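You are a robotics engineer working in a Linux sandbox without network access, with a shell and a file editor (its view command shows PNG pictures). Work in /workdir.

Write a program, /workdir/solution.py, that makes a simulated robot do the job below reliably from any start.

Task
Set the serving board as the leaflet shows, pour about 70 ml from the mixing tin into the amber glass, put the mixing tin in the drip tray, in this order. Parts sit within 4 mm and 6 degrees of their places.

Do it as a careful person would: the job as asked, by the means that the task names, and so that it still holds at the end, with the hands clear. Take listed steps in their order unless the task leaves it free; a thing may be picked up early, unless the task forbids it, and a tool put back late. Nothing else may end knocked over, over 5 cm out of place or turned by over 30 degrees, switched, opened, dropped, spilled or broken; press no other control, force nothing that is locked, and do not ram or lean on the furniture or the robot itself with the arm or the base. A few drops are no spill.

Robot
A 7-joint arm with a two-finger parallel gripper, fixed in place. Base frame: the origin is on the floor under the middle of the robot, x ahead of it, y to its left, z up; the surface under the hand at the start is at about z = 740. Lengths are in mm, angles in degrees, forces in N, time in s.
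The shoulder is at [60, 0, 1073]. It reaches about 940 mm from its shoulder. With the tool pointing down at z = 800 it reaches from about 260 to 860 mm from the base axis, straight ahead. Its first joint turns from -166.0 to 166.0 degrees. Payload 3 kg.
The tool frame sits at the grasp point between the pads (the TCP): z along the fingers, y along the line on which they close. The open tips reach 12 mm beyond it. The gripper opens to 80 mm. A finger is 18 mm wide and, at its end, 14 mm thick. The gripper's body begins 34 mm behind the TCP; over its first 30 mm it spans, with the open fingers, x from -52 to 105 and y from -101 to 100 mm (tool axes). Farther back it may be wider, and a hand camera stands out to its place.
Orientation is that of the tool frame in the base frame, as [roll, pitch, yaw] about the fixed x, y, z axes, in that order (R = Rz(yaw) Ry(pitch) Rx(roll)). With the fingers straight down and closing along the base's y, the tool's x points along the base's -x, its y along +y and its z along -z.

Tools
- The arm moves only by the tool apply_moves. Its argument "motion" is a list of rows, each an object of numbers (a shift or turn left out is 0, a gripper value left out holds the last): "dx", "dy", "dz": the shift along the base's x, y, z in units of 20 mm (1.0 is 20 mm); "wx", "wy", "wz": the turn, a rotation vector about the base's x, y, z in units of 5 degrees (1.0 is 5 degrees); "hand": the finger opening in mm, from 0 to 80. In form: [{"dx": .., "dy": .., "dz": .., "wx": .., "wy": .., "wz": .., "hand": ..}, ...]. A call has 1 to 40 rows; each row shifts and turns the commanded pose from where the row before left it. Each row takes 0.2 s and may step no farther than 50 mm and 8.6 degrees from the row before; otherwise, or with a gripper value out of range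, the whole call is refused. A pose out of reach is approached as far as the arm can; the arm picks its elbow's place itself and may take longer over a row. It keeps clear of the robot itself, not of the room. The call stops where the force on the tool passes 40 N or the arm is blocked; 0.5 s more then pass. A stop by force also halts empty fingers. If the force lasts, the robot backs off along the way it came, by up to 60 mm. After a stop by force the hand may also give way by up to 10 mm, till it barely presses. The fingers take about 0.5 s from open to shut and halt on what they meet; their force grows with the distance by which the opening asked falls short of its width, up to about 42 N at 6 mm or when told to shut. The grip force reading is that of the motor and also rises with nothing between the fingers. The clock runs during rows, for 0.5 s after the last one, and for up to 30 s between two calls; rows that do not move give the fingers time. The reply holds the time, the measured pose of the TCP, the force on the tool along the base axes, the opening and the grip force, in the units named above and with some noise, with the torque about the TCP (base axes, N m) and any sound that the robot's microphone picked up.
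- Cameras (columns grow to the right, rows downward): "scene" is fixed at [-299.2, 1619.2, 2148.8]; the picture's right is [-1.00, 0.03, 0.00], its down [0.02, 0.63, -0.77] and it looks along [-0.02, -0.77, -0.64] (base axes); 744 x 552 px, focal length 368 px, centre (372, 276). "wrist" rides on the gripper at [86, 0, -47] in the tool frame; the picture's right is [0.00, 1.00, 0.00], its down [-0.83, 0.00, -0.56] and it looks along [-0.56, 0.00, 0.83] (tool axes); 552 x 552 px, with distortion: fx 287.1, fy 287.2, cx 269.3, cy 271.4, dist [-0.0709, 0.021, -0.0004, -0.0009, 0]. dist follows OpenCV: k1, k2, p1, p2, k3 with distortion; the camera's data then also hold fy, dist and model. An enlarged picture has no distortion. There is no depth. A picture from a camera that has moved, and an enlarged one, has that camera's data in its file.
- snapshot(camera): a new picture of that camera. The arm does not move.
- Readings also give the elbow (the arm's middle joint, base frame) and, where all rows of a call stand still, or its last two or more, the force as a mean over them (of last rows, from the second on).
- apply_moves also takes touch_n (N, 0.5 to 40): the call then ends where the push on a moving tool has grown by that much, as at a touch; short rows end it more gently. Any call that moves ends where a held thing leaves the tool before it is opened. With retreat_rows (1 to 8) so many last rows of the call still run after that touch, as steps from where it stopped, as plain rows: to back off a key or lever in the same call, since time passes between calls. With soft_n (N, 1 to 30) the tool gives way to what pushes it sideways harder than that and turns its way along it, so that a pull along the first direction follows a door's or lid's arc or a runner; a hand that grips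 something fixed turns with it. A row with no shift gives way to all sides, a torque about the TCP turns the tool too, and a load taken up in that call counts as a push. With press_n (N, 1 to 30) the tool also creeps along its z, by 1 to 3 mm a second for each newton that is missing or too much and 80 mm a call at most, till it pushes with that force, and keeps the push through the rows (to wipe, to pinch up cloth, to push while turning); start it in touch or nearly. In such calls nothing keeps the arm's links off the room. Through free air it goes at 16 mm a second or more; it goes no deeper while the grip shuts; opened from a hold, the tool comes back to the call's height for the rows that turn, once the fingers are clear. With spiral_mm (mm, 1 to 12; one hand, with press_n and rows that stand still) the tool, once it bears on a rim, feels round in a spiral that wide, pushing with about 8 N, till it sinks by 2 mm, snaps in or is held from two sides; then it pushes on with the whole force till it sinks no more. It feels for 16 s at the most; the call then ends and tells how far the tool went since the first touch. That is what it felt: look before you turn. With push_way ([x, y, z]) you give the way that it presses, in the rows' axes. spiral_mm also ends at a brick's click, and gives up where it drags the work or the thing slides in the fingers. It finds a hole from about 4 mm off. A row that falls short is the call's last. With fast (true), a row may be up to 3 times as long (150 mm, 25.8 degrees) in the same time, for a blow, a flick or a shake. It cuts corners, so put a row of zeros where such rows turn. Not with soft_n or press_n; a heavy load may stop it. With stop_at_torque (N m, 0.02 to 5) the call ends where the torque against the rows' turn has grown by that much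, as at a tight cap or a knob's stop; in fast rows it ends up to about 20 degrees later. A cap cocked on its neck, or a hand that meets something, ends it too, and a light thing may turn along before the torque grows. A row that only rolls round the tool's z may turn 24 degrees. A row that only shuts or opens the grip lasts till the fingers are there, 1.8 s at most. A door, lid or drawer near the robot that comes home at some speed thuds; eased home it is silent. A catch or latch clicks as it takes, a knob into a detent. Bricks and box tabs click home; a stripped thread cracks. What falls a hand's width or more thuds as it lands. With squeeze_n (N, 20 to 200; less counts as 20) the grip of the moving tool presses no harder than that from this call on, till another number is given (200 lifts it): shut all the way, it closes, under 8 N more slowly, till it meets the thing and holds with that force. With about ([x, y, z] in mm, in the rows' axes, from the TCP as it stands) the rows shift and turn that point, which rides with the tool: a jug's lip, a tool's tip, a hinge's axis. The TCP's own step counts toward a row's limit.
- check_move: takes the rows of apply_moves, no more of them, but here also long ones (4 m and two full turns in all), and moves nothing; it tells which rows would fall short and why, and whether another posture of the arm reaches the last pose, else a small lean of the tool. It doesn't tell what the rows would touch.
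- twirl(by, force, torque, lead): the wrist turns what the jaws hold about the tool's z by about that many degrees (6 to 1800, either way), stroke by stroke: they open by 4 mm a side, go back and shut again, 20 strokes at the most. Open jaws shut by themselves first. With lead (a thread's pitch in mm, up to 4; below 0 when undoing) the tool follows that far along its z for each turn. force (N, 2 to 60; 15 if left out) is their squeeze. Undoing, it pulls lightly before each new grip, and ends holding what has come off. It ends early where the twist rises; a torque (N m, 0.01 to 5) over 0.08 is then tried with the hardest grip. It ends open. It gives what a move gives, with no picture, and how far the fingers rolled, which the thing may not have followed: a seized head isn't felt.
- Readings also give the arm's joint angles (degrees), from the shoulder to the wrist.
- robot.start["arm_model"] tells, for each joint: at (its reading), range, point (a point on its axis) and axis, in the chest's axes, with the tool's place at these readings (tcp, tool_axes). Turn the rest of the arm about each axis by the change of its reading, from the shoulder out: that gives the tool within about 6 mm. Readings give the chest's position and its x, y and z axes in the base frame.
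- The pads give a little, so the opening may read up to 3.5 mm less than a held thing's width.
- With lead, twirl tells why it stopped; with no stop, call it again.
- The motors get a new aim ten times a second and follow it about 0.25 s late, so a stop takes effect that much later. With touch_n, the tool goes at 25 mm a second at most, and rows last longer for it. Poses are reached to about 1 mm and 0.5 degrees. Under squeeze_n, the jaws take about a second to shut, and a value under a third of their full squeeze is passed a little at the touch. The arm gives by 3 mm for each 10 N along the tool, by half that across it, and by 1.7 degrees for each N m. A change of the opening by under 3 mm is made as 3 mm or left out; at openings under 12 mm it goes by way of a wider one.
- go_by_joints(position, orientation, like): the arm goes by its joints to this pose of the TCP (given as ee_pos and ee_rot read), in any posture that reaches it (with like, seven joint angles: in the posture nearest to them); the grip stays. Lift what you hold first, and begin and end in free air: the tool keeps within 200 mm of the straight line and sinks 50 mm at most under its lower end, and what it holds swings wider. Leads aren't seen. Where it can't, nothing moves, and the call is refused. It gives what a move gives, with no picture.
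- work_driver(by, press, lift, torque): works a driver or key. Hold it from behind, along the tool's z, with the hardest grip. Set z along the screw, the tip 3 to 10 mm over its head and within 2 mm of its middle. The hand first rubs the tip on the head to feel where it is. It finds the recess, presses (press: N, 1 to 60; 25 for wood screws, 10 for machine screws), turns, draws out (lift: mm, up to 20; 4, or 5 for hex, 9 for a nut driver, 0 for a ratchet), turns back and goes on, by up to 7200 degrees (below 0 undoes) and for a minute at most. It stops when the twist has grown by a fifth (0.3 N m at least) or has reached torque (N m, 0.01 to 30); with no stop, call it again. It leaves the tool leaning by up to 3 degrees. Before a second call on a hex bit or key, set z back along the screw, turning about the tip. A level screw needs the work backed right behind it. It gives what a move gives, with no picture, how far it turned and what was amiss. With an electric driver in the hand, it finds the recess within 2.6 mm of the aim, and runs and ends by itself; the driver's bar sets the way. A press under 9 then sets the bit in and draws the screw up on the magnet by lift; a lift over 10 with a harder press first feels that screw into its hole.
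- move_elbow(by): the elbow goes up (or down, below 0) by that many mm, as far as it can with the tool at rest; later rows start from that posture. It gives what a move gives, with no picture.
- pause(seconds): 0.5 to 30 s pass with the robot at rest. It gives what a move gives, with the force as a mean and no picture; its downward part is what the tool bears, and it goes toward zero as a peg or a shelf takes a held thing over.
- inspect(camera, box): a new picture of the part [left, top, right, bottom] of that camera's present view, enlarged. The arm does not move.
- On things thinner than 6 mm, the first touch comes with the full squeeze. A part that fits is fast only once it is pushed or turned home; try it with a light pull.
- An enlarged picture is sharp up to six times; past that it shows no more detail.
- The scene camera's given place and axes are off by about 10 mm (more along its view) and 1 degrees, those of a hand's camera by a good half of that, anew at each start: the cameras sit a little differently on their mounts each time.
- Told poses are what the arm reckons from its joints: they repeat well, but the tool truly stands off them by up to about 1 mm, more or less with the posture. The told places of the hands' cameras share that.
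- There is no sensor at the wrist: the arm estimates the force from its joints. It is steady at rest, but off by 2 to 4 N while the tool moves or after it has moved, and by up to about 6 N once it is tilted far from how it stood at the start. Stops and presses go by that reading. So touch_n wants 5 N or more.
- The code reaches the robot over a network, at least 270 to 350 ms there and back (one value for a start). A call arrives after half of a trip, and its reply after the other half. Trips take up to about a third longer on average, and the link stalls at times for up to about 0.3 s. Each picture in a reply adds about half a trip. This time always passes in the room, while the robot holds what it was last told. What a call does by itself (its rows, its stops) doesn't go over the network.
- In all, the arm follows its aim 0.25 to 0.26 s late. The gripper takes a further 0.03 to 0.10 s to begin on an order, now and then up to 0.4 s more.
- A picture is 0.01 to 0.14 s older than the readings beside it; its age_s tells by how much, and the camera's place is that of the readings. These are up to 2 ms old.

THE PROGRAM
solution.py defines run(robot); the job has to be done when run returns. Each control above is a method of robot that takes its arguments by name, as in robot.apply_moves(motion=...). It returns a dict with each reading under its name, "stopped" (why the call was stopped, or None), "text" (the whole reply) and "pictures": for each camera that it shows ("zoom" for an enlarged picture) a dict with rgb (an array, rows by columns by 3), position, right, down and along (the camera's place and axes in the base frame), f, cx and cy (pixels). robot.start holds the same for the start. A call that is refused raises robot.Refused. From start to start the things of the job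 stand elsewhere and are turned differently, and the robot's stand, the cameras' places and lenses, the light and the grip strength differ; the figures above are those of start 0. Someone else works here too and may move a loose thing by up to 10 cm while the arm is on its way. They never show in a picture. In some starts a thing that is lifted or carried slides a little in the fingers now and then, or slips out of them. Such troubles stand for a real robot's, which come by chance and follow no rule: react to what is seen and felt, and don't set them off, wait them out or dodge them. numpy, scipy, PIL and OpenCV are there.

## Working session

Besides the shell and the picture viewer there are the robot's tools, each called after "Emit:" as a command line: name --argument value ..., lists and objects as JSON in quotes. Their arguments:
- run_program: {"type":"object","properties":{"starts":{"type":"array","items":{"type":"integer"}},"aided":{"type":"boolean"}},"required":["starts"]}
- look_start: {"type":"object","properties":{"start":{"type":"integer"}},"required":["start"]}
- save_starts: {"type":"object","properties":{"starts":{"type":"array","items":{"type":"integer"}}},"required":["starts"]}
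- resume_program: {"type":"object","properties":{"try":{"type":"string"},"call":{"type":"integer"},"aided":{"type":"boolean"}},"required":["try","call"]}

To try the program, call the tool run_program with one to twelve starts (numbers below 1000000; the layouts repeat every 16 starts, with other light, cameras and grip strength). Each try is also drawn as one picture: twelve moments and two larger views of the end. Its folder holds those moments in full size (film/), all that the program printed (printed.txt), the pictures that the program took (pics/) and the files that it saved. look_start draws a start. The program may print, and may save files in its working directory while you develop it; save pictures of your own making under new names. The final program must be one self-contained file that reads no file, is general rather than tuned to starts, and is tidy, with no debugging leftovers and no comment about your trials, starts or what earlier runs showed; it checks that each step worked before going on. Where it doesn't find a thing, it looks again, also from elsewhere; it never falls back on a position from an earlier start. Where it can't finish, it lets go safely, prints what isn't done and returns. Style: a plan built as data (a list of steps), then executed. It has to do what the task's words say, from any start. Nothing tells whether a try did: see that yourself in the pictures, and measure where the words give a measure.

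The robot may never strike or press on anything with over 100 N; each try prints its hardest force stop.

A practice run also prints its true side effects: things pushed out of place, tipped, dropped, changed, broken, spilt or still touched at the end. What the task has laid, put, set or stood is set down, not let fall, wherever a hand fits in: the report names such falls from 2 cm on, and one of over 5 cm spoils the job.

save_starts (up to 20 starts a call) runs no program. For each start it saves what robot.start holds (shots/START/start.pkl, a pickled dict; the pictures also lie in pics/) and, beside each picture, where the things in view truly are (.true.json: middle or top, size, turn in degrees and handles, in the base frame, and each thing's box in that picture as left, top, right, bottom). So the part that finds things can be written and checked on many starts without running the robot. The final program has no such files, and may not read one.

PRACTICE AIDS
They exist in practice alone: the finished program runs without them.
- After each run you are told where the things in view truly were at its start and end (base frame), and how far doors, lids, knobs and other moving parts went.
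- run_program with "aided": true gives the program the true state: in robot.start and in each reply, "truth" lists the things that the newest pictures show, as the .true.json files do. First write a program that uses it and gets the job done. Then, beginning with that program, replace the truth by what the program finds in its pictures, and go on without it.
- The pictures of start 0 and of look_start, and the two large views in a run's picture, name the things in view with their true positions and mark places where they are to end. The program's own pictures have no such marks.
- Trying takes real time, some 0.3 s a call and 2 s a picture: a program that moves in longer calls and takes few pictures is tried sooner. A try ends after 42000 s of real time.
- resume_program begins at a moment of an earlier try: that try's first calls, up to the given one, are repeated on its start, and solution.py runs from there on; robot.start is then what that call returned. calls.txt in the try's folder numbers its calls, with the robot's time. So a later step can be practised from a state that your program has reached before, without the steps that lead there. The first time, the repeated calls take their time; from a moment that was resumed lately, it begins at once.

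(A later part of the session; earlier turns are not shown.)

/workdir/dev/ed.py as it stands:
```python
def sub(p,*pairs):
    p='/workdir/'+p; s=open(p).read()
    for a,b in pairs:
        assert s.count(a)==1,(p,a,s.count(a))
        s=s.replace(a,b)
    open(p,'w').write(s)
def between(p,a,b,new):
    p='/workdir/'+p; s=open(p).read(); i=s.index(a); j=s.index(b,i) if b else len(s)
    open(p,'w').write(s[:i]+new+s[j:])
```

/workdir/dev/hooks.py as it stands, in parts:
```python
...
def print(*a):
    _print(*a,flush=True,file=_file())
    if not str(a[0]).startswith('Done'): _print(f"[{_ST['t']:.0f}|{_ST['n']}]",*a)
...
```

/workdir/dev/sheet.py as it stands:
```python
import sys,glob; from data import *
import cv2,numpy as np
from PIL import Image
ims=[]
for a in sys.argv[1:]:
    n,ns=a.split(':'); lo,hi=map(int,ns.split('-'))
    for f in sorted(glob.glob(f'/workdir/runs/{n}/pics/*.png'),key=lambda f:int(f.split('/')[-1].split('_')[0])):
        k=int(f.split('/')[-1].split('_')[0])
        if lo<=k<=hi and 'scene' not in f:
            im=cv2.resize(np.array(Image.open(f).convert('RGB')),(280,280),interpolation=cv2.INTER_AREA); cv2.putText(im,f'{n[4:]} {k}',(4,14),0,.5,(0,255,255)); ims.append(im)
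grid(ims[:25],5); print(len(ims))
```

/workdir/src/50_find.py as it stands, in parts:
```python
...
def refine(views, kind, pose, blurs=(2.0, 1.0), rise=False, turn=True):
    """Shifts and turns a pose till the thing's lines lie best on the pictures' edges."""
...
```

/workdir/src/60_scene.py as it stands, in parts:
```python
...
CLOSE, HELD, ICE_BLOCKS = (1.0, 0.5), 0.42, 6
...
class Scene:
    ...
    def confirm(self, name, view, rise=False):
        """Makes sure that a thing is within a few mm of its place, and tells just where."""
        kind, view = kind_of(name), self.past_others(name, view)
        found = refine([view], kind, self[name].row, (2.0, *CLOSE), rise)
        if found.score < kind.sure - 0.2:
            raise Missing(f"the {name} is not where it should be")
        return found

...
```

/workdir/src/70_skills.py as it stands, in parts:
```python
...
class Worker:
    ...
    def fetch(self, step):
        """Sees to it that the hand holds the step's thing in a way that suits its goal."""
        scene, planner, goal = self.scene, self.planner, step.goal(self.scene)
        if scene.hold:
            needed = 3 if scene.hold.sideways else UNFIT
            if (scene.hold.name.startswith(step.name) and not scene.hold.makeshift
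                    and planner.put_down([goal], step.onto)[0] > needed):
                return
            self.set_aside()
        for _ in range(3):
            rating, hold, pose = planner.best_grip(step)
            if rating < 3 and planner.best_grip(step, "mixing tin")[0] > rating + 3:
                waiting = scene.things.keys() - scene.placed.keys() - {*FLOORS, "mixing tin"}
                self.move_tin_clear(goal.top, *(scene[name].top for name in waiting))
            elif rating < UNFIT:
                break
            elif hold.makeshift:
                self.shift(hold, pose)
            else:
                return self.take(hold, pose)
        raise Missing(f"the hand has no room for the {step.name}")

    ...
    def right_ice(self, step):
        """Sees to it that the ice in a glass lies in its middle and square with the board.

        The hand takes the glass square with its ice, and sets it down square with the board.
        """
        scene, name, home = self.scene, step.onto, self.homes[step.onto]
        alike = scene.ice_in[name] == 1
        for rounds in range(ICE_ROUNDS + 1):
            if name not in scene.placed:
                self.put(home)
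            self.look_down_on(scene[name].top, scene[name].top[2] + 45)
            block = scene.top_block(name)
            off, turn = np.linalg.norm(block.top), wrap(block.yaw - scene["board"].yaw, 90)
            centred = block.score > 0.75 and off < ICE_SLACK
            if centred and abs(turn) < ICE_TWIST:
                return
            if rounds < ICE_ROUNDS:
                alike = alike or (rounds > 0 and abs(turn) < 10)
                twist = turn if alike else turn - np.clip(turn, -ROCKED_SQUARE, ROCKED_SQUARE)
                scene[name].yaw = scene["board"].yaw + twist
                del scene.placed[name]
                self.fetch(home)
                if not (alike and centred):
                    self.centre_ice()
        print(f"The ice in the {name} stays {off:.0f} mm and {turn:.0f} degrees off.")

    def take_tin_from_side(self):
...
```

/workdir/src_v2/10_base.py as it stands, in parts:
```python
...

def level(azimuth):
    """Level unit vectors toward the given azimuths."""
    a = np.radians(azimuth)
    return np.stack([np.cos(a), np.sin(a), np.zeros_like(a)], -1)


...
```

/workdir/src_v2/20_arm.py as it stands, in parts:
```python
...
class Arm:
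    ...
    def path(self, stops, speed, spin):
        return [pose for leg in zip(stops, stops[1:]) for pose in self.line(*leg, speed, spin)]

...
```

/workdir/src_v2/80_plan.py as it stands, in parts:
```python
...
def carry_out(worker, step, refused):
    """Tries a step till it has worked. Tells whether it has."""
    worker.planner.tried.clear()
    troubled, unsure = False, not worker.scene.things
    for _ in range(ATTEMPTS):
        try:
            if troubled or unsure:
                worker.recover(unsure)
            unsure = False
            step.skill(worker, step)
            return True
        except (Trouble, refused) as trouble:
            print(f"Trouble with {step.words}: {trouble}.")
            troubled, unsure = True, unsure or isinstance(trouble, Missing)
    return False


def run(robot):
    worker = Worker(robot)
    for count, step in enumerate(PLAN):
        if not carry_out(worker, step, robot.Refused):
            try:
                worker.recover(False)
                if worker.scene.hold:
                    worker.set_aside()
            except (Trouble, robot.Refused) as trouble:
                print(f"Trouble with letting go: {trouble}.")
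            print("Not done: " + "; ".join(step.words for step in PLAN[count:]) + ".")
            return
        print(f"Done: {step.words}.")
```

View /workdir/dev/v.png

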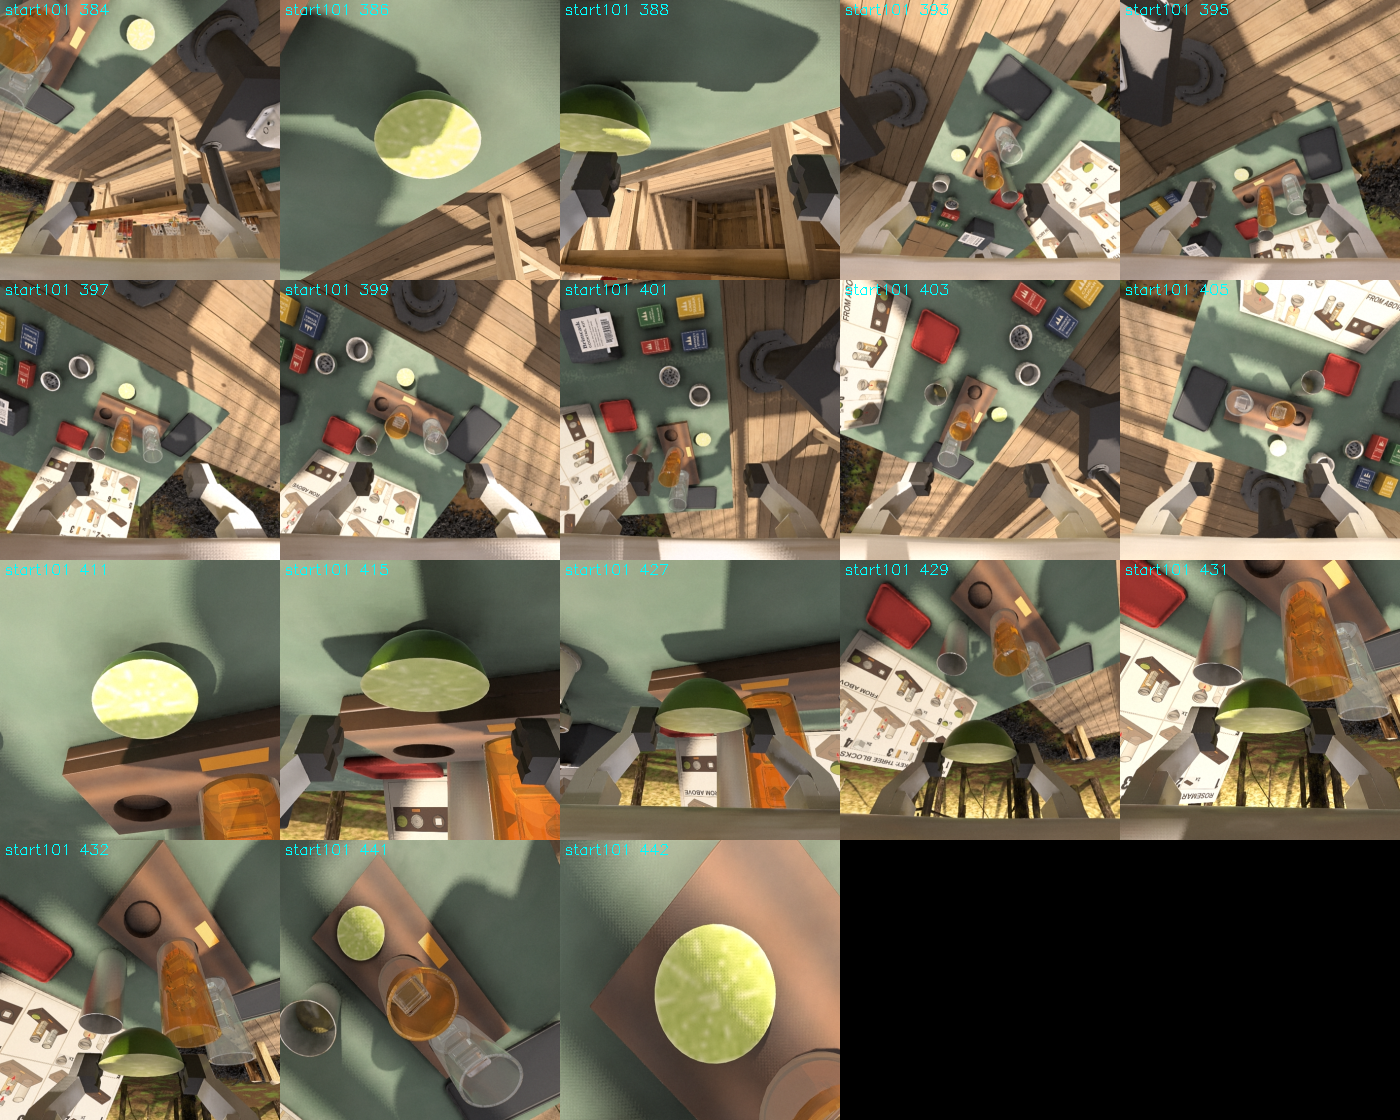

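```bash
cd /workdir && python - <<'E'
import sys; sys.path.insert(0,'dev')
from ed import *
sub('src/60_scene.py',
('''        found = refine([view], kind, self[name].row, (2.0, *CLOSE), rise)
''','''        fits = [refine([view], kind, self[name].row, (2.0, *CLOSE), free) for free in {False, rise}]
        found = max(fits, key=lambda fit: fit.score)
'''))
E
grep -H -B2 -A2 "stopped: .*left the tool" runs/0{30,39,40}_*/trace.txt | cut -c1-210 | head -70
```

```text
runs/030_start42/trace.txt-   [1280|637] examine soda glass 1.19 [258.5 444.3 880.    0.    0. ]  err [0.5 1.3 0. ] yaw 0 tilt 0
runs/030_start42/trace.txt-   [1283|641] confirm soda glass 1.22 [258.4 443.9 880.    0.    0. ]  err [0.4 0.9 0. ] yaw 0 tilt 0
runs/030_start42/trace.txt:   [1294|647] stopped: in row 3: the held thing left the tool; the commande [0.2, 1.4, -2.4] [258.6, 443.8, 912.4]
runs/030_start42/trace.txt-Trouble with a square stack of 2 in the soda glass: a move ended early (stopped in row 3: the held thing left the tool; the commanded pose is now the measured one).
runs/030_start42/trace.txt-   [1298|650] take soda glass [ 0.   0.  12.3] lean 40 turn -66 lie (0.0, 0.0)
--
runs/030_start44/trace.txt-   [569|293] confirm amber glass 1.07 [248.8 408.7 880.    0.    0. ]  err [0.8 0.7 0. ] yaw -4 tilt 0
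runs/030_start44/trace.txt-   [578|299] hold True [ 0.   0.  12.3] 40.2 op 57.3 26.9 top [248.5 407.7 925.4]  err [0.5 0.7 0.4] yaw -4 tilt 0
runs/030_start44/trace.txt:   [581|300] stopped: in row 5: the held thing left the tool; the commande [0.6, -0.7, -0.9] [248.5, 408.5, 978.1]
runs/030_start44/trace.txt-Trouble with a square stack of 3 in the amber glass: a move ended early (stopped in row 5: the held thing left the tool; the commanded pose is now the measured one).
runs/030_start44/trace.txt-   [585|303] take amber glass [ 0.   0.  12.3] lean 40 turn 115 lie (0.0, 0.0)
--
runs/030_start46/trace.txt-   [365|192] examine ice block 3 1.54 [168.5 698.1 773.   42.4   0. ]  err [-0.5 -0.9  0.5] yaw 0 tilt 0
runs/030_start46/trace.txt-   [368|196] confirm ice block 3 1.37 [168.3 698.2 773.   42.8   0. ]  err [-0.7 -0.8  0.5] yaw 1 tilt 0
runs/030_start46/trace.txt:   [377|202] stopped: in row 3: the held thing left the tool; the commande [-0.3, 0.7, 0.4] [168.3, 697.5, 814.1]
runs/030_start46/trace.txt-Trouble with ice block 3 into the amber glass: a move ended early (stopped in row 3: the held thing left the tool; the commanded pose is now the measured one).
runs/030_start46/trace.txt-   [383|205] take ice block 3 [0. 0. 6.] lean 0 turn -39 lie (0.0, 0.0)
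--
runs/030_start46/trace.txt-   [1539|805] confirm lime 1.38 [273.3 395.2 763.5   0.    0. ]  err [ 0.3  0.2 -0.2] yaw -12 tilt 0
runs/030_start46/trace.txt-   [1560|818] pinch 47.5 18.3
runs/030_start46/trace.txt:   [1561|819] stopped: in row 1: the held thing left the tool; the commande [-0.5, 0.9, -0.9] [273.7, 394.7, 771.3]
runs/030_start46/trace.txt-Trouble with the lime in the small recess: a move ended early (stopped in row 1: the held thing left the tool; the commanded pose is now the measured one).
runs/030_start46/trace.txt-   [1562|821] hold True [-0.  -0.  -4.9] -19.6 op 47.5 18.4 top [273.8 394.7 766.4]  err [-0.2 -0.3  0.7] yaw -12 tilt 0
--
runs/030_start46/trace.txt-   [1764|919] volume 103.7
runs/030_start46/trace.txt-   [1764|919] tip turn -30 -1 68.2 82.8
runs/030_start46/trace.txt:   [1769|920] stopped: in row 8: the held thing left the tool; the commande [1.0, 0.6, 0.9] [279.1, 428.3, 964.8]
runs/030_start46/trace.txt-Trouble with 70 ml in the amber glass: a move ended early (stopped in row 8: the held thing left the tool; the commanded pose is now the measured one).
runs/030_start46/trace.txt-   [1773|923] take mixing tin [ 4.  0. 55.] lean 70 turn -60 lie (0.0, 0.0)
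--
runs/040_start57/trace.txt-   [112|56] examine amber glass 1.20 [766.9 269.7 880.    0.    0. ]  err [-0.1  0.7  0. ] yaw -32 tilt 0
runs/040_start57/trace.txt-   [114|58] confirm amber glass 1.26 [766.8 269.9 880.    0.    0. ]  err [-0.2  0.9  0. ] yaw -32 tilt 0
runs/040_start57/trace.txt:   [123|62] stopped: in row 3: the held thing left the tool; the commande [0.0, 0.4, -1.2] [766.9, 269.3, 906.5]
runs/040_start57/trace.txt-Trouble with the amber glass in the middle recess: a move ended early (stopped in row 3: the held thing left the tool; the commanded pose is now the measured one).
runs/040_start57/trace.txt-   [129|65] take amber glass [ 0.   0.  18.6] lean 10 turn 84 lie (0.0, 0.0)
--
runs/040_start61/trace.txt-   [800|374] examine lime 1.45 [294.1 464.4 763.5   0.    0. ]  err [ 0.1 -0.6 -0.2] yaw 40 tilt 0
runs/040_start61/trace.txt-   [804|377] confirm lime 1.43 [294.1 464.4 763.5   0.    0. ]  err [ 0.1 -0.6 -0.2] yaw 40 tilt 0
runs/040_start61/trace.txt:   [819|385] stopped: in row 1: the held thing left the tool; the commande [0.0, 1.1, 1.6] [293.9, 464.3, 767.1]
runs/040_start61/trace.txt-   [821|386] pinch 47.6 18.3
runs/040_start61/trace.txt-   [822|388] hold True [-0.  -0.  -3.9] 10.0 op 47.6 18.6 top [294.1 464.7 808.5]  err [-0.9 -0.3 -0.2] yaw -20 tilt 0
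--
runs/040_start63/trace.txt-   [670|333] examine lime 1.44 [232.2 520.9 763.5   0.    0. ]  err [ 0.2 -0.1 -0.2] yaw 28 tilt 0
runs/040_start63/trace.txt-   [676|337] confirm lime 1.40 [232.3 521.  763.5   0.    0. ]  err [ 0.3 -0.  -0.2] yaw 28 tilt 0
runs/040_start63/trace.txt:   [683|341] stopped: in row 1: the held thing left the tool; the commande [0.6, -0.5, 0.4] [232.6, 520.8, 768.4]
runs/040_start63/trace.txt-   [684|342] pinch 50.8 2.0
runs/040_start63/trace.txt-   [686|344] hold True [-0.  -0.  -4.9] 20.0 op 50.8 1.7 top [233.  520.2 808.5]  err [ 1.  -0.8 -0.2] yaw -17 tilt 0
```

```bash
cd /workdir && grep -A16 "\[581|300\]" runs/030_start44/trace.txt | cut -c1-220; echo ......; grep -B8 -A14 "\[1769|920\]" runs/030_start46/trace.txt | cut -c1-220; echo; grep -h "sound" runs/0{30,39,40}_*/trace.txt | cut -c1-120 | head
```

```text
   [581|300] stopped: in row 5: the held thing left the tool; the commande [0.6, -0.7, -0.9] [248.5, 408.5, 978.1]
Trouble with a square stack of 3 in the amber glass: a move ended early (stopped in row 5: the held thing left the tool; the commanded pose is now the measured one).
   [585|303] take amber glass [ 0.   0.  12.3] lean 40 turn 115 lie (0.0, 0.0)
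Trouble with a square stack of 3 in the amber glass: the amber glass seems to have been moved.
   [601|312] joints [ 56.  -9.  20. 118.  17.  77.  60.] [ 74.  -8.   2. 118.  15.  77.  62.] [ 0.1 -0.3  0.1]
   [623|329] survey mount [ -3.3   1.5 -14.    0.1  -0.1   0.7] {'board': 1.06, 'driay': 1.29, 'iceay': 1.16, 'sodss': 0.0, 'limme': 1.28, 'strer': 1.24, 'strst': 1.17, 'mixin': 1.03, 'ice 0': 0.91, 'ice 1': 0.9, 'ice 2'
Trouble with a square stack of 3 in the amber glass: the amber glass has not been found.
   [671|345] joints [ 75.  -6. -20. 115. -16.  77. -61.] [ 54.  -6.  -0. 116. -14.  76. -62.] [-0.2  0.5 -0. ]
   [680|353] survey mount [ -3.3   1.5 -14.    0.1  -0.1   0.7] {'board': 1.04, 'driay': 1.28, 'iceay': 1.18, 'sodss': 0.0, 'limme': 1.3, 'strer': 1.25, 'strst': 1.12, 'mixin': 0.98, 'ice 0': 0.95, 'ice 1': 0.92, 'ice 2'
Trouble with a square stack of 3 in the amber glass: the amber glass has not been found.
   [729|369] joints [ 71. -14. -23. 124. -20.  76. -65.] [ 46. -13.  -0. 124. -15.  74. -69.] [-0.1 -0.2  0.3]
   [738|377] survey mount [ -3.3   1.5 -14.    0.1  -0.1   0.7] {'board': 1.05, 'driay': 1.28, 'iceay': 1.16, 'sodss': 0.0, 'limme': 1.28, 'strer': 1.25, 'strst': 1.15, 'ice 0': 1.0, 'mixin': 0.99, 'ice 1': 0.96, 'ice 2'
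Trouble with a square stack of 3 in the amber glass: the amber glass has not been found.
   [795|400] survey mount [ -3.3   1.5 -14.    0.1  -0.1   0.7] {'board': 1.05, 'driay': 1.27, 'iceay': 1.15, 'sodss': 0.0, 'limme': 1.26, 'strer': 1.24, 'strst': 1.16, 'mixin': 1.05, 'ice 0': 0.91, 'ice 1': 0.9, 'ice 2'
Trouble with a square stack of 3 in the amber glass: the amber glass has not been found.
   [840|413] joints [ 86.  24. -23.  77.   8. 101.  -2.] [ 67.  23.   1.  77.   0. 101.   3.] [1.2 0.  0.3]
   [854|424] survey mount [ -3.3   1.5 -14.    0.1  -0.1   0.7] {'board': 1.04, 'driay': 1.29, 'iceay': 1.18, 'sodss': 0.0, 'limme': 1.27, 'strer': 1.24, 'strst': 1.14, 'ice 0': 1.02, 'ice 1': 0.95, 'mixin': 0.94, 'ice 2
......
Done: the strainer on the amber glass.
   [1738|901] take mixing tin [ 4.  0. 55.] lean 70 turn -60 lie (0.0, 0.0)
   [1746|906] examine mixing tin 1.15 [283.2 428.6 865.    0.    0. ]  err [-0.8  0.6 -0.5] yaw 1 tilt 0
   [1750|910] confirm mixing tin 1.20 [283.2 428.5 865.    0.    0. ]  err [-0.8  0.5 -0.5] yaw 1 tilt 0
   [1761|916] hold True [ 1.8  0.  53. ] 76.6 op 52.3 23.8 top [287.3 428.9 909. ]  err [-4.2 -0.4 -0. ] yaw 3 tilt 0
   [1764|918] hold True [ 1.8  0.  53. ] 76.6 op 52.3 24.1 top [287.1 429.  908.8]  err [-4.3 -0.1 -0.2] yaw 3 tilt 0
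   [1764|919] volume 103.7
   [1764|919] tip turn -30 -1 68.2 82.8
   [1769|920] stopped: in row 8: the held thing left the tool; the commande [1.0, 0.6, 0.9] [279.1, 428.3, 964.8]
Trouble with 70 ml in the amber glass: a move ended early (stopped in row 8: the held thing left the tool; the commanded pose is now the measured one).
   [1773|923] take mixing tin [ 4.  0. 55.] lean 70 turn -60 lie (0.0, 0.0)
   [1778|928] examine mixing tin 1.14 [287.9 425.  865.    0.    0. ]  err [-1.1  0.  -0.5] yaw 5 tilt 0
   [1782|932] confirm mixing tin 1.20 [287.8 425.1 865.    0.    0. ]  err [-1.2  0.1 -0.5] yaw 5 tilt 0
   [1794|938] hold True [ 4.  0. 55.] 70.0 op 52.1 23.7 top [288.1 425.5 910.4]  err [-0.9  0.5  0.9] yaw 8 tilt 0
   [1797|940] hold True [ 4.  0. 55.] 70.0 op 52.1 24.1 top [288.2 425.5 910.1]  err [-0.8  0.5  0.6] yaw 8 tilt 0
   [1797|941] volume 104.7
   [1797|941] tip turn -30 -1 68.0 82.8
   [1810|945] hold True [ 4.  0. 55.] 70.0 op 52.1 23.7 top [377.2 492.1 946.9]  err [-0.8  1.3  0.5] yaw -4 tilt 62
   [1824|949] hold True [ 4.  0. 55.] 70.0 op 52.1 24.1 top [ 380.5  477.7 1037.1]  err [-0.5 -0.3  0.6] yaw 8 tilt 0
   [1824|950] volume 34.5
Poured 69 ml.
Done: 70 ml in the amber glass.
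   [1840|953] stopped: in row 17: the force on the tool changed by as much  [0.7, 1.2, 0.9] [284.1, 424.7, 810.7]
```

```bash
cd /workdir && python - <<'E'
import sys; sys.path.insert(0,'dev')
from ed import *
sub('src/10_base.py',
('''def level(azimuth):''','''class Flaw(Exception):
    """A step has not come out as it should and cannot be mended, but the job can go on."""


def level(azimuth):'''))
sub('src/70_skills.py',
('''        print(f"The ice in the {name} stays {off:.0f} mm and {turn:.0f} degrees off.")
''','''        raise Flaw(f"the top block stays {off:.0f} mm and {turn:.0f} degrees off")
'''),
('''        for _ in range(3):
            if volume < wanted + 4:
                print(f"Poured {self.first_volume - volume:.0f} ml.")
                return
''','''        for _ in range(3):
            if volume < wanted + 4:
                print(f"Poured {self.first_volume - volume:.0f} ml.")
                if abs(self.first_volume - volume - step.volume) > 10:
                    raise Flaw("the measure is off")
                return
'''))
sub('src/80_plan.py',
('''    """Tries a step till it has worked. Tells whether it has."""''','''    """Tries a step till it has worked. Tells whether the job can go on."""'''),
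('''            step.skill(worker, step)
            return True
''','''            step.skill(worker, step)
            print(f"Done: {step.words}.")
            return True
        except Flaw as flaw:
            print(f"Not done: {step.words}, as {flaw}.")
            return True
'''),
('''            return
        print(f"Done: {step.words}.")
''','''            return
'''))
E
tail -42 src/80_plan.py; dev/mk.sh 'range(18)'; awk 'length>100' src/*.py; cat dev/glassvol.py | head -40
```

```text
    Step("the strainer on the amber glass", Worker.put, "strainer", "amber glass",
         (0.0, 0.0, STRAINER_BAND)),
    Step("70 ml in the amber glass", Worker.pour, "mixing tin", "strainer", volume=70.0),
    Step("the mixing tin in the drip tray", Worker.put, "mixing tin", "drip tray",
         (0.0, 0.0, TIN_HEIGHT + TRAY_FLOOR - DRIP_TRAY_HEIGHT), slack=15.0),
]
ATTEMPTS = 8


def carry_out(worker, step, refused):
    """Tries a step till it has worked. Tells whether the job can go on."""
    worker.planner.tried.clear()
    troubled, unsure = False, not worker.scene.things
    for _ in range(ATTEMPTS):
        try:
            if troubled or unsure:
                worker.recover(unsure)
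            unsure = False
            step.skill(worker, step)
            print(f"Done: {step.words}.")
            return True
        except Flaw as flaw:
            print(f"Not done: {step.words}, as {flaw}.")
            return True
        except (Trouble, refused) as trouble:
            print(f"Trouble with {step.words}: {trouble}.")
            troubled, unsure = True, unsure or isinstance(trouble, Missing)
    return False


def run(robot):
    worker = Worker(robot)
    for count, step in enumerate(PLAN):
        if not carry_out(worker, step, robot.Refused):
            try:
                worker.recover(False)
                if worker.scene.hold:
                    worker.set_aside()
            except (Trouble, robot.Refused) as trouble:
                print(f"Trouble with letting go: {trouble}.")
            print("Not done: " + "; ".join(step.words for step in PLAN[count:]) + ".")
            return
1960 solution.py
import sys; sys.path.insert(0,'/workdir/dev')
from pics import *
def level_in(v,G):
    zs=np.arange(766,870,.2); P=np.c_[np.tile(G[:2],(len(zs),1)),zs,np.zeros((len(zs),2))]
    P=spread(P,[-1,-.5,0,.5,1],[-1,-.5,0,.5,1],0,0,0)
    k=Kind(1,None,(circle(GLASS_BORE,count=60),),None,None); sc=k.line_score([v],P,.4); prof=sc.reshape(len(zs),-1).max(1)
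    return zs,prof
def measure(n):
    out=[]
    for r in load(n):
        if r['tag']=='glass side':
            v=rec_view(r); G=r['things']['amber glass'][:3]; zs,p=level_in(v,G)
            out.append((round(zs[p.argmax()],1),round(p.max(),2),round(np.pi*GLASS_BORE**2*(zs[p.argmax()]-764)/1000,1)))
    return out
if __name__=='__main__':
    for n in sys.argv[1:]: print(n,[tuple(map(float,x)) for x in measure(n)])
```

Emit:
run_program --starts '[113,120,121,122,123,124,125,127]' --aided true

```text
start 113: the program ran to its end; ended at 1124 s after 599 calls; force stops 0; side effects: none; picture: runs/043_start113/film.png
truly, at the start (base frame, mm): serving board middle [294.0, 494.0, 752.0], turned -44.0 degrees; amber glass middle [437.0, 513.0, 810.0], turned 166.0 degrees; soda glass middle [277.0, 720.0, 810.0], turned -124.0 degrees; ice block middle [21.0, 585.0, 758.0], turned -47.0 degrees; ice block middle [62.0, 541.0, 758.0], turned -47.0 degrees; ice block middle [65.0, 626.0, 758.0], turned -47.0 degrees; ice block middle [106.0, 582.0, 758.0], turned -47.0 degrees; ice block middle [109.0, 667.0, 758.0], turned -47.0 degrees; ice block middle [150.0, 623.0, 758.0], turned -47.0 degrees; cone strainer middle [409.0, 332.0, 762.0], turned 112.0 degrees; garnish lime middle [239.0, 346.0, 752.0], turned -57.0 degrees; mixing tin middle [161.0, 459.0, 803.0], turned -100.0 degrees; serve drips top [538.0, 378.0, 744.0], turned -46.0 degrees
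truly, at the end (base frame, mm): serving board middle [294.0, 494.0, 752.0], turned -44.0 degrees; amber glass middle [314.0, 487.0, 822.0], turned 79.0 degrees; soda glass middle [242.0, 556.0, 822.0], turned 86.0 degrees; ice block middle [243.0, 556.0, 778.0], turned -45.0 degrees; ice block middle [243.0, 556.0, 807.0], turned -45.0 degrees; ice block middle [241.0, 556.0, 836.0], turned -45.0 degrees; cone strainer middle [315.0, 488.0, 884.0], turned -117.0 degrees; garnish lime middle [369.0, 437.0, 764.0], turned -26.0 degrees; mixing tin middle [535.0, 376.0, 807.0], turned -82.0 degrees; serve drips top [538.0, 378.0, 744.0], turned -46.0 degrees; strainer rest middle [346.0, 276.0, 760.0], turned -45.0 degrees; bitters box middle [530.0, 240.0, 756.0], turned -45.0 degrees; drip tray middle [538.0, 378.0, 746.0], turned -46.0 degrees; whiskey stones box middle [453.0, 163.0, 753.0], turned -45.0 degrees; shipping label middle [656.0, 303.0, 815.0], turned -45.0 degrees; dried rosemary box middle [585.0, 186.0, 753.0], turned -45.0 degrees
[1071|575] Poured 73 ml.

start 120: the program ran to its end; ended at 993 s after 510 calls; force stops 0; side effects: none; picture: runs/043_start120/film.png
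truly, at the start (base frame, mm): serving board middle [255.0, 449.0, 752.0], turned -136.0 degrees; amber glass middle [535.0, 512.0, 810.0], turned -137.0 degrees; soda glass middle [312.0, 745.0, 810.0], turned -158.0 degrees; ice block middle [57.0, 527.0, 758.0], turned -53.0 degrees; ice block middle [93.0, 479.0, 758.0], turned -53.0 degrees; ice block middle [106.0, 563.0, 758.0], turned -53.0 degrees; ice block middle [141.0, 515.0, 758.0], turned -53.0 degrees; ice block middle [154.0, 598.0, 758.0], turned -53.0 degrees; ice block middle [190.0, 550.0, 758.0], turned -53.0 degrees; cone strainer middle [377.0, 611.0, 762.0], turned 33.0 degrees; garnish lime middle [386.0, 388.0, 752.0], turned -152.0 degrees; mixing tin middle [455.0, 317.0, 803.0], turned 93.0 degrees; serve drips top [599.0, 403.0, 744.0], turned -43.0 degrees
truly, at the end (base frame, mm): serving board middle [255.0, 449.0, 752.0], turned -136.0 degrees; amber glass middle [248.0, 428.0, 822.0], turned -1.0 degrees; soda glass middle [320.0, 498.0, 822.0], turned 44.0 degrees; ice block middle [319.0, 499.0, 778.0], turned -50.0 degrees; ice block middle [319.0, 499.0, 807.0], turned 131.0 degrees; ice block middle [319.0, 499.0, 836.0], turned -133.0 degrees; cone strainer middle [248.0, 428.0, 884.0], turned 48.0 degrees; garnish lime middle [196.0, 378.0, 764.0], turned 42.0 degrees; mixing tin middle [600.0, 403.0, 807.0], turned 179.0 degrees; serve drips top [599.0, 403.0, 744.0], turned -43.0 degrees; strainer rest middle [382.0, 240.0, 760.0], turned -45.0 degrees; drip tray middle [599.0, 403.0, 746.0], turned -43.0 degrees; bitters box middle [566.0, 205.0, 756.0], turned -45.0 degrees; whiskey stones box middle [488.0, 127.0, 753.0], turned -45.0 degrees; shipping label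 middle [692.0, 267.0, 815.0], turned -45.0 degrees; label feeder middle [715.0, 291.0, 777.0], turned -45.0 degrees
[907|468] Poured 75 ml.

start 121: the program ran to its end; ended at 934 s after 489 calls; force stops 0; side effects: none; picture: runs/043_start121/film.png
truly, at the start (base frame, mm): serving board middle [559.0, 199.0, 752.0], turned -41.0 degrees; amber glass middle [767.0, 269.0, 810.0], turned 32.0 degrees; soda glass middle [528.0, 561.0, 810.0], turned -27.0 degrees; ice block middle [277.0, 296.0, 758.0], turned -41.0 degrees; ice block middle [322.0, 256.0, 758.0], turned -41.0 degrees; ice block middle [317.0, 341.0, 758.0], turned -41.0 degrees; ice block middle [362.0, 301.0, 758.0], turned -41.0 degrees; ice block middle [356.0, 386.0, 758.0], turned -41.0 degrees; ice block middle [401.0, 346.0, 758.0], turned -41.0 degrees; cone strainer middle [681.0, 60.0, 762.0], turned -52.0 degrees; garnish lime middle [526.0, 77.0, 752.0], turned -146.0 degrees; mixing tin middle [621.0, 372.0, 803.0], turned -110.0 degrees; serve drips top [859.0, 149.0, 744.0], turned -26.0 degrees
truly, at the end (base frame, mm): serving board middle [559.0, 199.0, 752.0], turned -41.0 degrees; amber glass middle [580.0, 193.0, 822.0], turned 170.0 degrees; soda glass middle [505.0, 260.0, 822.0], turned -174.0 degrees; ice block middle [505.0, 259.0, 807.0], turned -131.0 degrees; ice block middle [505.0, 260.0, 778.0], turned 138.0 degrees; ice block middle [504.0, 261.0, 836.0], turned -39.0 degrees; cone strainer middle [579.0, 193.0, 884.0], turned 12.0 degrees; garnish lime middle [634.0, 145.0, 764.0], turned -53.0 degrees; mixing tin middle [856.0, 149.0, 807.0], turned -34.0 degrees; serve drips top [859.0, 149.0, 744.0], turned -26.0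 degrees; strainer rest middle [629.0, -7.0, 760.0], turned -45.0 degrees; whiskey stones box middle [735.0, -120.0, 753.0], turned -45.0 degrees; bitters box middle [813.0, -42.0, 756.0], turned -45.0 degrees
[176|86] Trouble with ice block 1 into the amber glass: the ice block 3 has shifted.
[328|164] Trouble with ice block 2 into the amber glass: the ice block 3 has shifted.
[831|443] Poured 70 ml.

start 122: the program ran to its end; ended at 1184 s after 588 calls; force stops 0; side effects: none; picture: runs/043_start122/film.png
truly, at the start (base frame, mm): serving board middle [397.0, 463.0, 752.0], turned 54.0 degrees; amber glass middle [217.0, 357.0, 810.0], turned 171.0 degrees; soda glass middle [313.0, 749.0, 810.0], turned -113.0 degrees; ice block middle [103.0, 523.0, 758.0], turned -44.0 degrees; ice block middle [146.0, 481.0, 758.0], turned -44.0 degrees; ice block middle [145.0, 566.0, 758.0], turned -44.0 degrees; ice block middle [188.0, 525.0, 758.0], turned -44.0 degrees; ice block middle [186.0, 609.0, 758.0], turned -44.0 degrees; ice block middle [230.0, 568.0, 758.0], turned -44.0 degrees; cone strainer middle [592.0, 337.0, 766.0], turned -72.0 degrees; garnish lime middle [544.0, 213.0, 752.0], turned -96.0 degrees; mixing tin middle [458.0, 314.0, 803.0], turned -51.0 degrees; serve drips top [600.0, 355.0, 744.0], turned -18.0 degrees
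truly, at the end (base frame, mm): serving board middle [397.0, 463.0, 752.0], turned 54.0 degrees; amber glass middle [401.0, 486.0, 822.0], turned 165.0 degrees; soda glass middle [342.0, 404.0, 822.0], turned -60.0 degrees; ice block middle [341.0, 405.0, 778.0], turned 139.0 degrees; ice block middle [341.0, 405.0, 807.0], turned 50.0 degrees; ice block middle [341.0, 405.0, 836.0], turned 142.0 degrees; cone strainer middle [592.0, 337.0, 766.0], turned -72.0 degrees; garnish lime middle [544.0, 213.0, 752.0], turned -96.0 degrees; mixing tin middle [458.0, 314.0, 803.0], turned -51.0 degrees; serve drips top [600.0, 355.0, 744.0], turned -18.0 degrees; strainer rest middle [417.0, 205.0, 760.0], turned -45.0 degrees; drip tray middle [600.0, 355.0, 746.0], turned -18.0 degrees; bitters box middle [601.0, 170.0, 756.0], turned -45.0 degrees; shipping label middle [727.0, 232.0, 815.0], turned -45.0 degrees; whiskey stones box middle [523.0, 92.0, 753.0], turned -45.0 degrees; leaflet middle [618.0, 644.0, 873.0], turned -50.0 degrees
[493|287] Trouble with a square stack of 3 in the soda glass: the soda glass seems to have been moved.
[595|336] Trouble with a square stack of 3 in the soda glass: the soda glass seems to have been moved.
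[796|432] Trouble with a square stack of 3 in the soda glass: the soda glass seems to have been moved.
[914|484] Trouble with a square stack of 3 in the soda glass: the soda glass seems to have been moved.
[1008|525] Trouble with a square stack of 3 in the soda glass: the hand has no room for the soda glass.
[1045|541] Trouble with a square stack of 3 in the soda glass: the hand has no room for the soda glass.
[1093|558] Trouble with a square stack of 3 in the soda glass: the hand has no room for the soda glass.
[1141|575] Trouble with a square stack of 3 in the soda glass: the hand has no room for the soda glass.
[1155|576] Not done: a square stack of 3 in the soda glass; the lime in the small recess; the strainer on the amber glass; 70 ml in the amber glass; the mixing tin in the drip tray.

start 123: the program ran to its end; ended at 838 s after 446 calls; force stops 0; side effects: none; picture: runs/043_start123/film.png
truly, at the start (base frame, mm): serving board middle [285.0, 408.0, 752.0], turned -41.0 degrees; amber glass middle [394.0, 525.0, 810.0], turned 160.0 degrees; soda glass middle [294.0, 565.0, 810.0], turned 120.0 degrees; ice block middle [50.0, 560.0, 758.0], turned -40.0 degrees; ice block middle [95.0, 521.0, 758.0], turned -40.0 degrees; ice block middle [89.0, 606.0, 758.0], turned -40.0 degrees; ice block middle [134.0, 567.0, 758.0], turned -40.0 degrees; ice block middle [127.0, 651.0, 758.0], turned -40.0 degrees; ice block middle [173.0, 613.0, 758.0], turned -40.0 degrees; cone strainer middle [231.0, 276.0, 762.0], turned -9.0 degrees; garnish lime middle [127.0, 386.0, 752.0], turned -90.0 degrees; mixing tin middle [432.0, 273.0, 803.0], turned -82.0 degrees; serve drips top [551.0, 325.0, 744.0], turned -42.0 degrees
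truly, at the end (base frame, mm): serving board middle [285.0, 408.0, 752.0], turned -41.0 degrees; amber glass middle [306.0, 402.0, 822.0], turned 76.0 degrees; soda glass middle [232.0, 468.0, 822.0], turned 48.0 degrees; ice block middle [231.0, 469.0, 836.0], turned -41.0 degrees; cone strainer middle [306.0, 403.0, 884.0], turned -110.0 degrees; garnish lime middle [361.0, 354.0, 764.0], turned 150.0 degrees; mixing tin middle [552.0, 326.0, 807.0], turned 46.0 degrees; drip tray middle [551.0, 325.0, 746.0], turned -42.0 degrees; strainer rest middle [346.0, 205.0, 760.0], turned -45.0 degrees; shipping label middle [656.0, 232.0, 815.0], turned -45.0 degrees; bitters box middle [530.0, 170.0, 756.0], turned -45.0 degrees; label feeder middle [679.0, 256.0, 777.0], turned -45.0 degrees; whiskey stones box middle [453.0, 92.0, 753.0], turned -45.0 degrees; dried rosemary box middle [585.0, 115.0, 753.0], turned -45.0 degrees; leaflet middle [537.0, 663.0, 873.0], turned -48.0 degrees; cane sugar box middle [511.0, 33.0, 755.0], turned -45.0 degrees
[741|400] Poured 72 ml.

start 124: the program ran to its end; ended at 925 s after 491 calls; force stops 0; side effects: none; picture: runs/043_start124/film.png
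truly, at the start (base frame, mm): serving board middle [299.0, 522.0, 752.0], turned -43.0 degrees; amber glass middle [473.0, 564.0, 810.0], turned -113.0 degrees; soda glass middle [276.0, 809.0, 810.0], turned 177.0 degrees; ice block middle [56.0, 635.0, 758.0], turned -46.0 degrees; ice block middle [98.0, 592.0, 758.0], turned -46.0 degrees; ice block middle [99.0, 677.0, 758.0], turned -46.0 degrees; ice block middle [141.0, 634.0, 758.0], turned -46.0 degrees; ice block middle [143.0, 719.0, 758.0], turned -46.0 degrees; ice block middle [184.0, 676.0, 758.0], turned -46.0 degrees; cone strainer middle [186.0, 463.0, 762.0], turned 44.0 degrees; garnish lime middle [268.0, 330.0, 752.0], turned 169.0 degrees; mixing tin middle [432.0, 673.0, 803.0], turned -175.0 degrees; serve drips top [547.0, 439.0, 744.0], turned -156.0 degrees
truly, at the end (base frame, mm): serving board middle [299.0, 522.0, 752.0], turned -43.0 degrees; amber glass middle [321.0, 516.0, 822.0], turned -111.0 degrees; soda glass middle [248.0, 584.0, 822.0], turned 59.0 degrees; ice block middle [247.0, 582.0, 778.0], turned -44.0 degrees; ice block middle [247.0, 582.0, 807.0], turned -130.0 degrees; ice block middle [247.0, 582.0, 836.0], turned -46.0 degrees; cone strainer middle [321.0, 516.0, 884.0], turned -28.0 degrees; garnish lime middle [374.0, 465.0, 764.0], turned 22.0 degrees; mixing tin middle [549.0, 439.0, 807.0], turned 144.0 degrees; serve drips top [547.0, 439.0, 744.0], turned -156.0 degrees; strainer rest middle [382.0, 311.0, 760.0], turned -45.0 degrees; drip tray middle [547.0, 439.0, 746.0], turned -156.0 degrees; whiskey stones box middle [488.0, 198.0, 753.0], turned -45.0 degrees; shipping label middle [691.0, 338.0, 815.0], turned -45.0 degrees; dried rosemary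 box middle [620.0, 222.0, 753.0], turned -45.0 degrees; cane sugar box middle [547.0, 140.0, 755.0], turned -45.0 degrees
[826|443] Poured 71 ml.

start 125: the program ran to its end; ended at 1025 s after 507 calls; force stops 0; side effects: serve tin was dropped, not set down; picture: runs/043_start125/film.png
truly, at the start (base frame, mm): serving board middle [333.0, 556.0, 752.0], turned -40.0 degrees; amber glass middle [453.0, 641.0, 810.0], turned -117.0 degrees; soda glass middle [329.0, 804.0, 810.0], turned 54.0 degrees; ice block middle [55.0, 640.0, 758.0], turned -43.0 degrees; ice block middle [99.0, 599.0, 758.0], turned -43.0 degrees; ice block middle [96.0, 684.0, 758.0], turned -43.0 degrees; ice block middle [140.0, 643.0, 758.0], turned -43.0 degrees; ice block middle [137.0, 728.0, 758.0], turned -43.0 degrees; ice block middle [181.0, 687.0, 758.0], turned -43.0 degrees; cone strainer middle [460.0, 276.0, 762.0], turned 34.0 degrees; garnish lime middle [227.0, 493.0, 752.0], turned -39.0 degrees; mixing tin middle [475.0, 400.0, 803.0], turned -5.0 degrees; serve drips top [592.0, 469.0, 744.0], turned 155.0 degrees
truly, at the end (base frame, mm): serving board middle [333.0, 556.0, 752.0], turned -40.0 degrees; amber glass middle [354.0, 551.0, 822.0], turned 9.0 degrees; soda glass middle [280.0, 615.0, 822.0], turned -167.0 degrees; ice block middle [281.0, 616.0, 778.0], turned -39.0 degrees; ice block middle [280.0, 616.0, 807.0], turned -129.0 degrees; ice block middle [279.0, 615.0, 836.0], turned -39.0 degrees; cone strainer middle [355.0, 552.0, 884.0], turned 53.0 degrees; garnish lime middle [412.0, 503.0, 764.0], turned 41.0 degrees; mixing tin middle [520.0, 324.0, 781.0], turned 24.0 degrees; serve drips top [592.0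, 469.0, 744.0], turned 155.0 degrees; strainer rest middle [382.0, 311.0, 760.0], turned -45.0 degrees; bitters box middle [568.0, 273.0, 756.0], turned -45.0 degrees; drip tray middle [592.0, 469.0, 746.0], turned 155.0 degrees; whiskey stones box middle [488.0, 198.0, 753.0], turned -45.0 degrees; shipping label middle [691.0, 338.0, 815.0], turned -45.0 degrees; dried rosemary box middle [620.0, 222.0, 753.0], turned -45.0 degrees
[697|375] Poured 70 ml.
[746|397] Trouble with the mixing tin in the drip tray: a move ended early (stopped in row 9: the held thing left the tool; the commanded pose is now the measured one).
[754|403] Trouble with the mixing tin in the drip tray: the mixing tin seems to have been moved.
[782|418] Trouble with the mixing tin in the drip tray: the mixing tin has not been found.
[821|432] Trouble with the mixing tin in the drip tray: the mixing tin has not been found.
[861|446] Trouble with the mixing tin in the drip tray: the mixing tin has not been found.
[904|463] Trouble with the mixing tin in the drip tray: the mixing tin has not been found.
[944|477] Trouble with the mixing tin in the drip tray: the mixing tin has not been found.
[987|494] Trouble with the mixing tin in the drip tray: the mixing tin has not been found.
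[996|495] Not done: the mixing tin in the drip tray.

start 127: the program ran to its end; ended at 1410 s after 738 calls; force stops 0; side effects: none; picture: runs/043_start127/film.png
truly, at the start (base frame, mm): serving board middle [366.0, 553.0, 752.0], turned 137.0 degrees; amber glass middle [463.0, 631.0, 810.0], turned 16.0 degrees; soda glass middle [165.0, 576.0, 810.0], turned -64.0 degrees; ice block middle [34.0, 703.0, 758.0], turned -43.0 degrees; ice block middle [78.0, 662.0, 758.0], turned -43.0 degrees; ice block middle [75.0, 747.0, 758.0], turned -43.0 degrees; ice block middle [119.0, 706.0, 758.0], turned -43.0 degrees; ice block middle [115.0, 791.0, 758.0], turned -43.0 degrees; ice block middle [159.0, 750.0, 758.0], turned -43.0 degrees; cone strainer middle [519.0, 446.0, 762.0], turned -143.0 degrees; garnish lime middle [232.0, 521.0, 752.0], turned -28.0 degrees; mixing tin middle [406.0, 751.0, 803.0], turned 167.0 degrees; serve drips top [580.0, 557.0, 744.0], turned 62.0 degrees
truly, at the end (base frame, mm): serving board middle [366.0, 553.0, 752.0], turned 137.0 degrees; amber glass middle [344.0, 559.0, 822.0], turned -103.0 degrees; soda glass middle [417.0, 490.0, 822.0], turned -91.0 degrees; ice block middle [418.0, 490.0, 778.0], turned -136.0 degrees; ice block middle [417.0, 490.0, 836.0], turned 46.0 degrees; ice block middle [418.0, 490.0, 807.0], turned -46.0 degrees; cone strainer middle [344.0, 559.0, 884.0], turned -156.0 degrees; garnish lime middle [292.0, 609.0, 764.0], turned -72.0 degrees; mixing tin middle [580.0, 557.0, 807.0], turned 88.0 degrees; serve drips top [580.0, 557.0, 744.0], turned 62.0 degrees; strainer rest middle [382.0, 382.0, 760.0], turned -45.0 degrees; whiskey stones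 box middle [488.0, 269.0, 753.0], turned -45.0 degrees; bitters box middle [566.0, 346.0, 756.0], turned -45.0 degrees; shipping label middle [692.0, 409.0, 815.0], turned -45.0 degrees; drip tray middle [580.0, 557.0, 746.0], turned 62.0 degrees; cane sugar box middle [547.0, 210.0, 755.0], turned -45.0 degrees
[499|269] Trouble with ice block 3 into the amber glass: the ice block 5 is not where it was.
[1313|690] Poured 68 ml.
```

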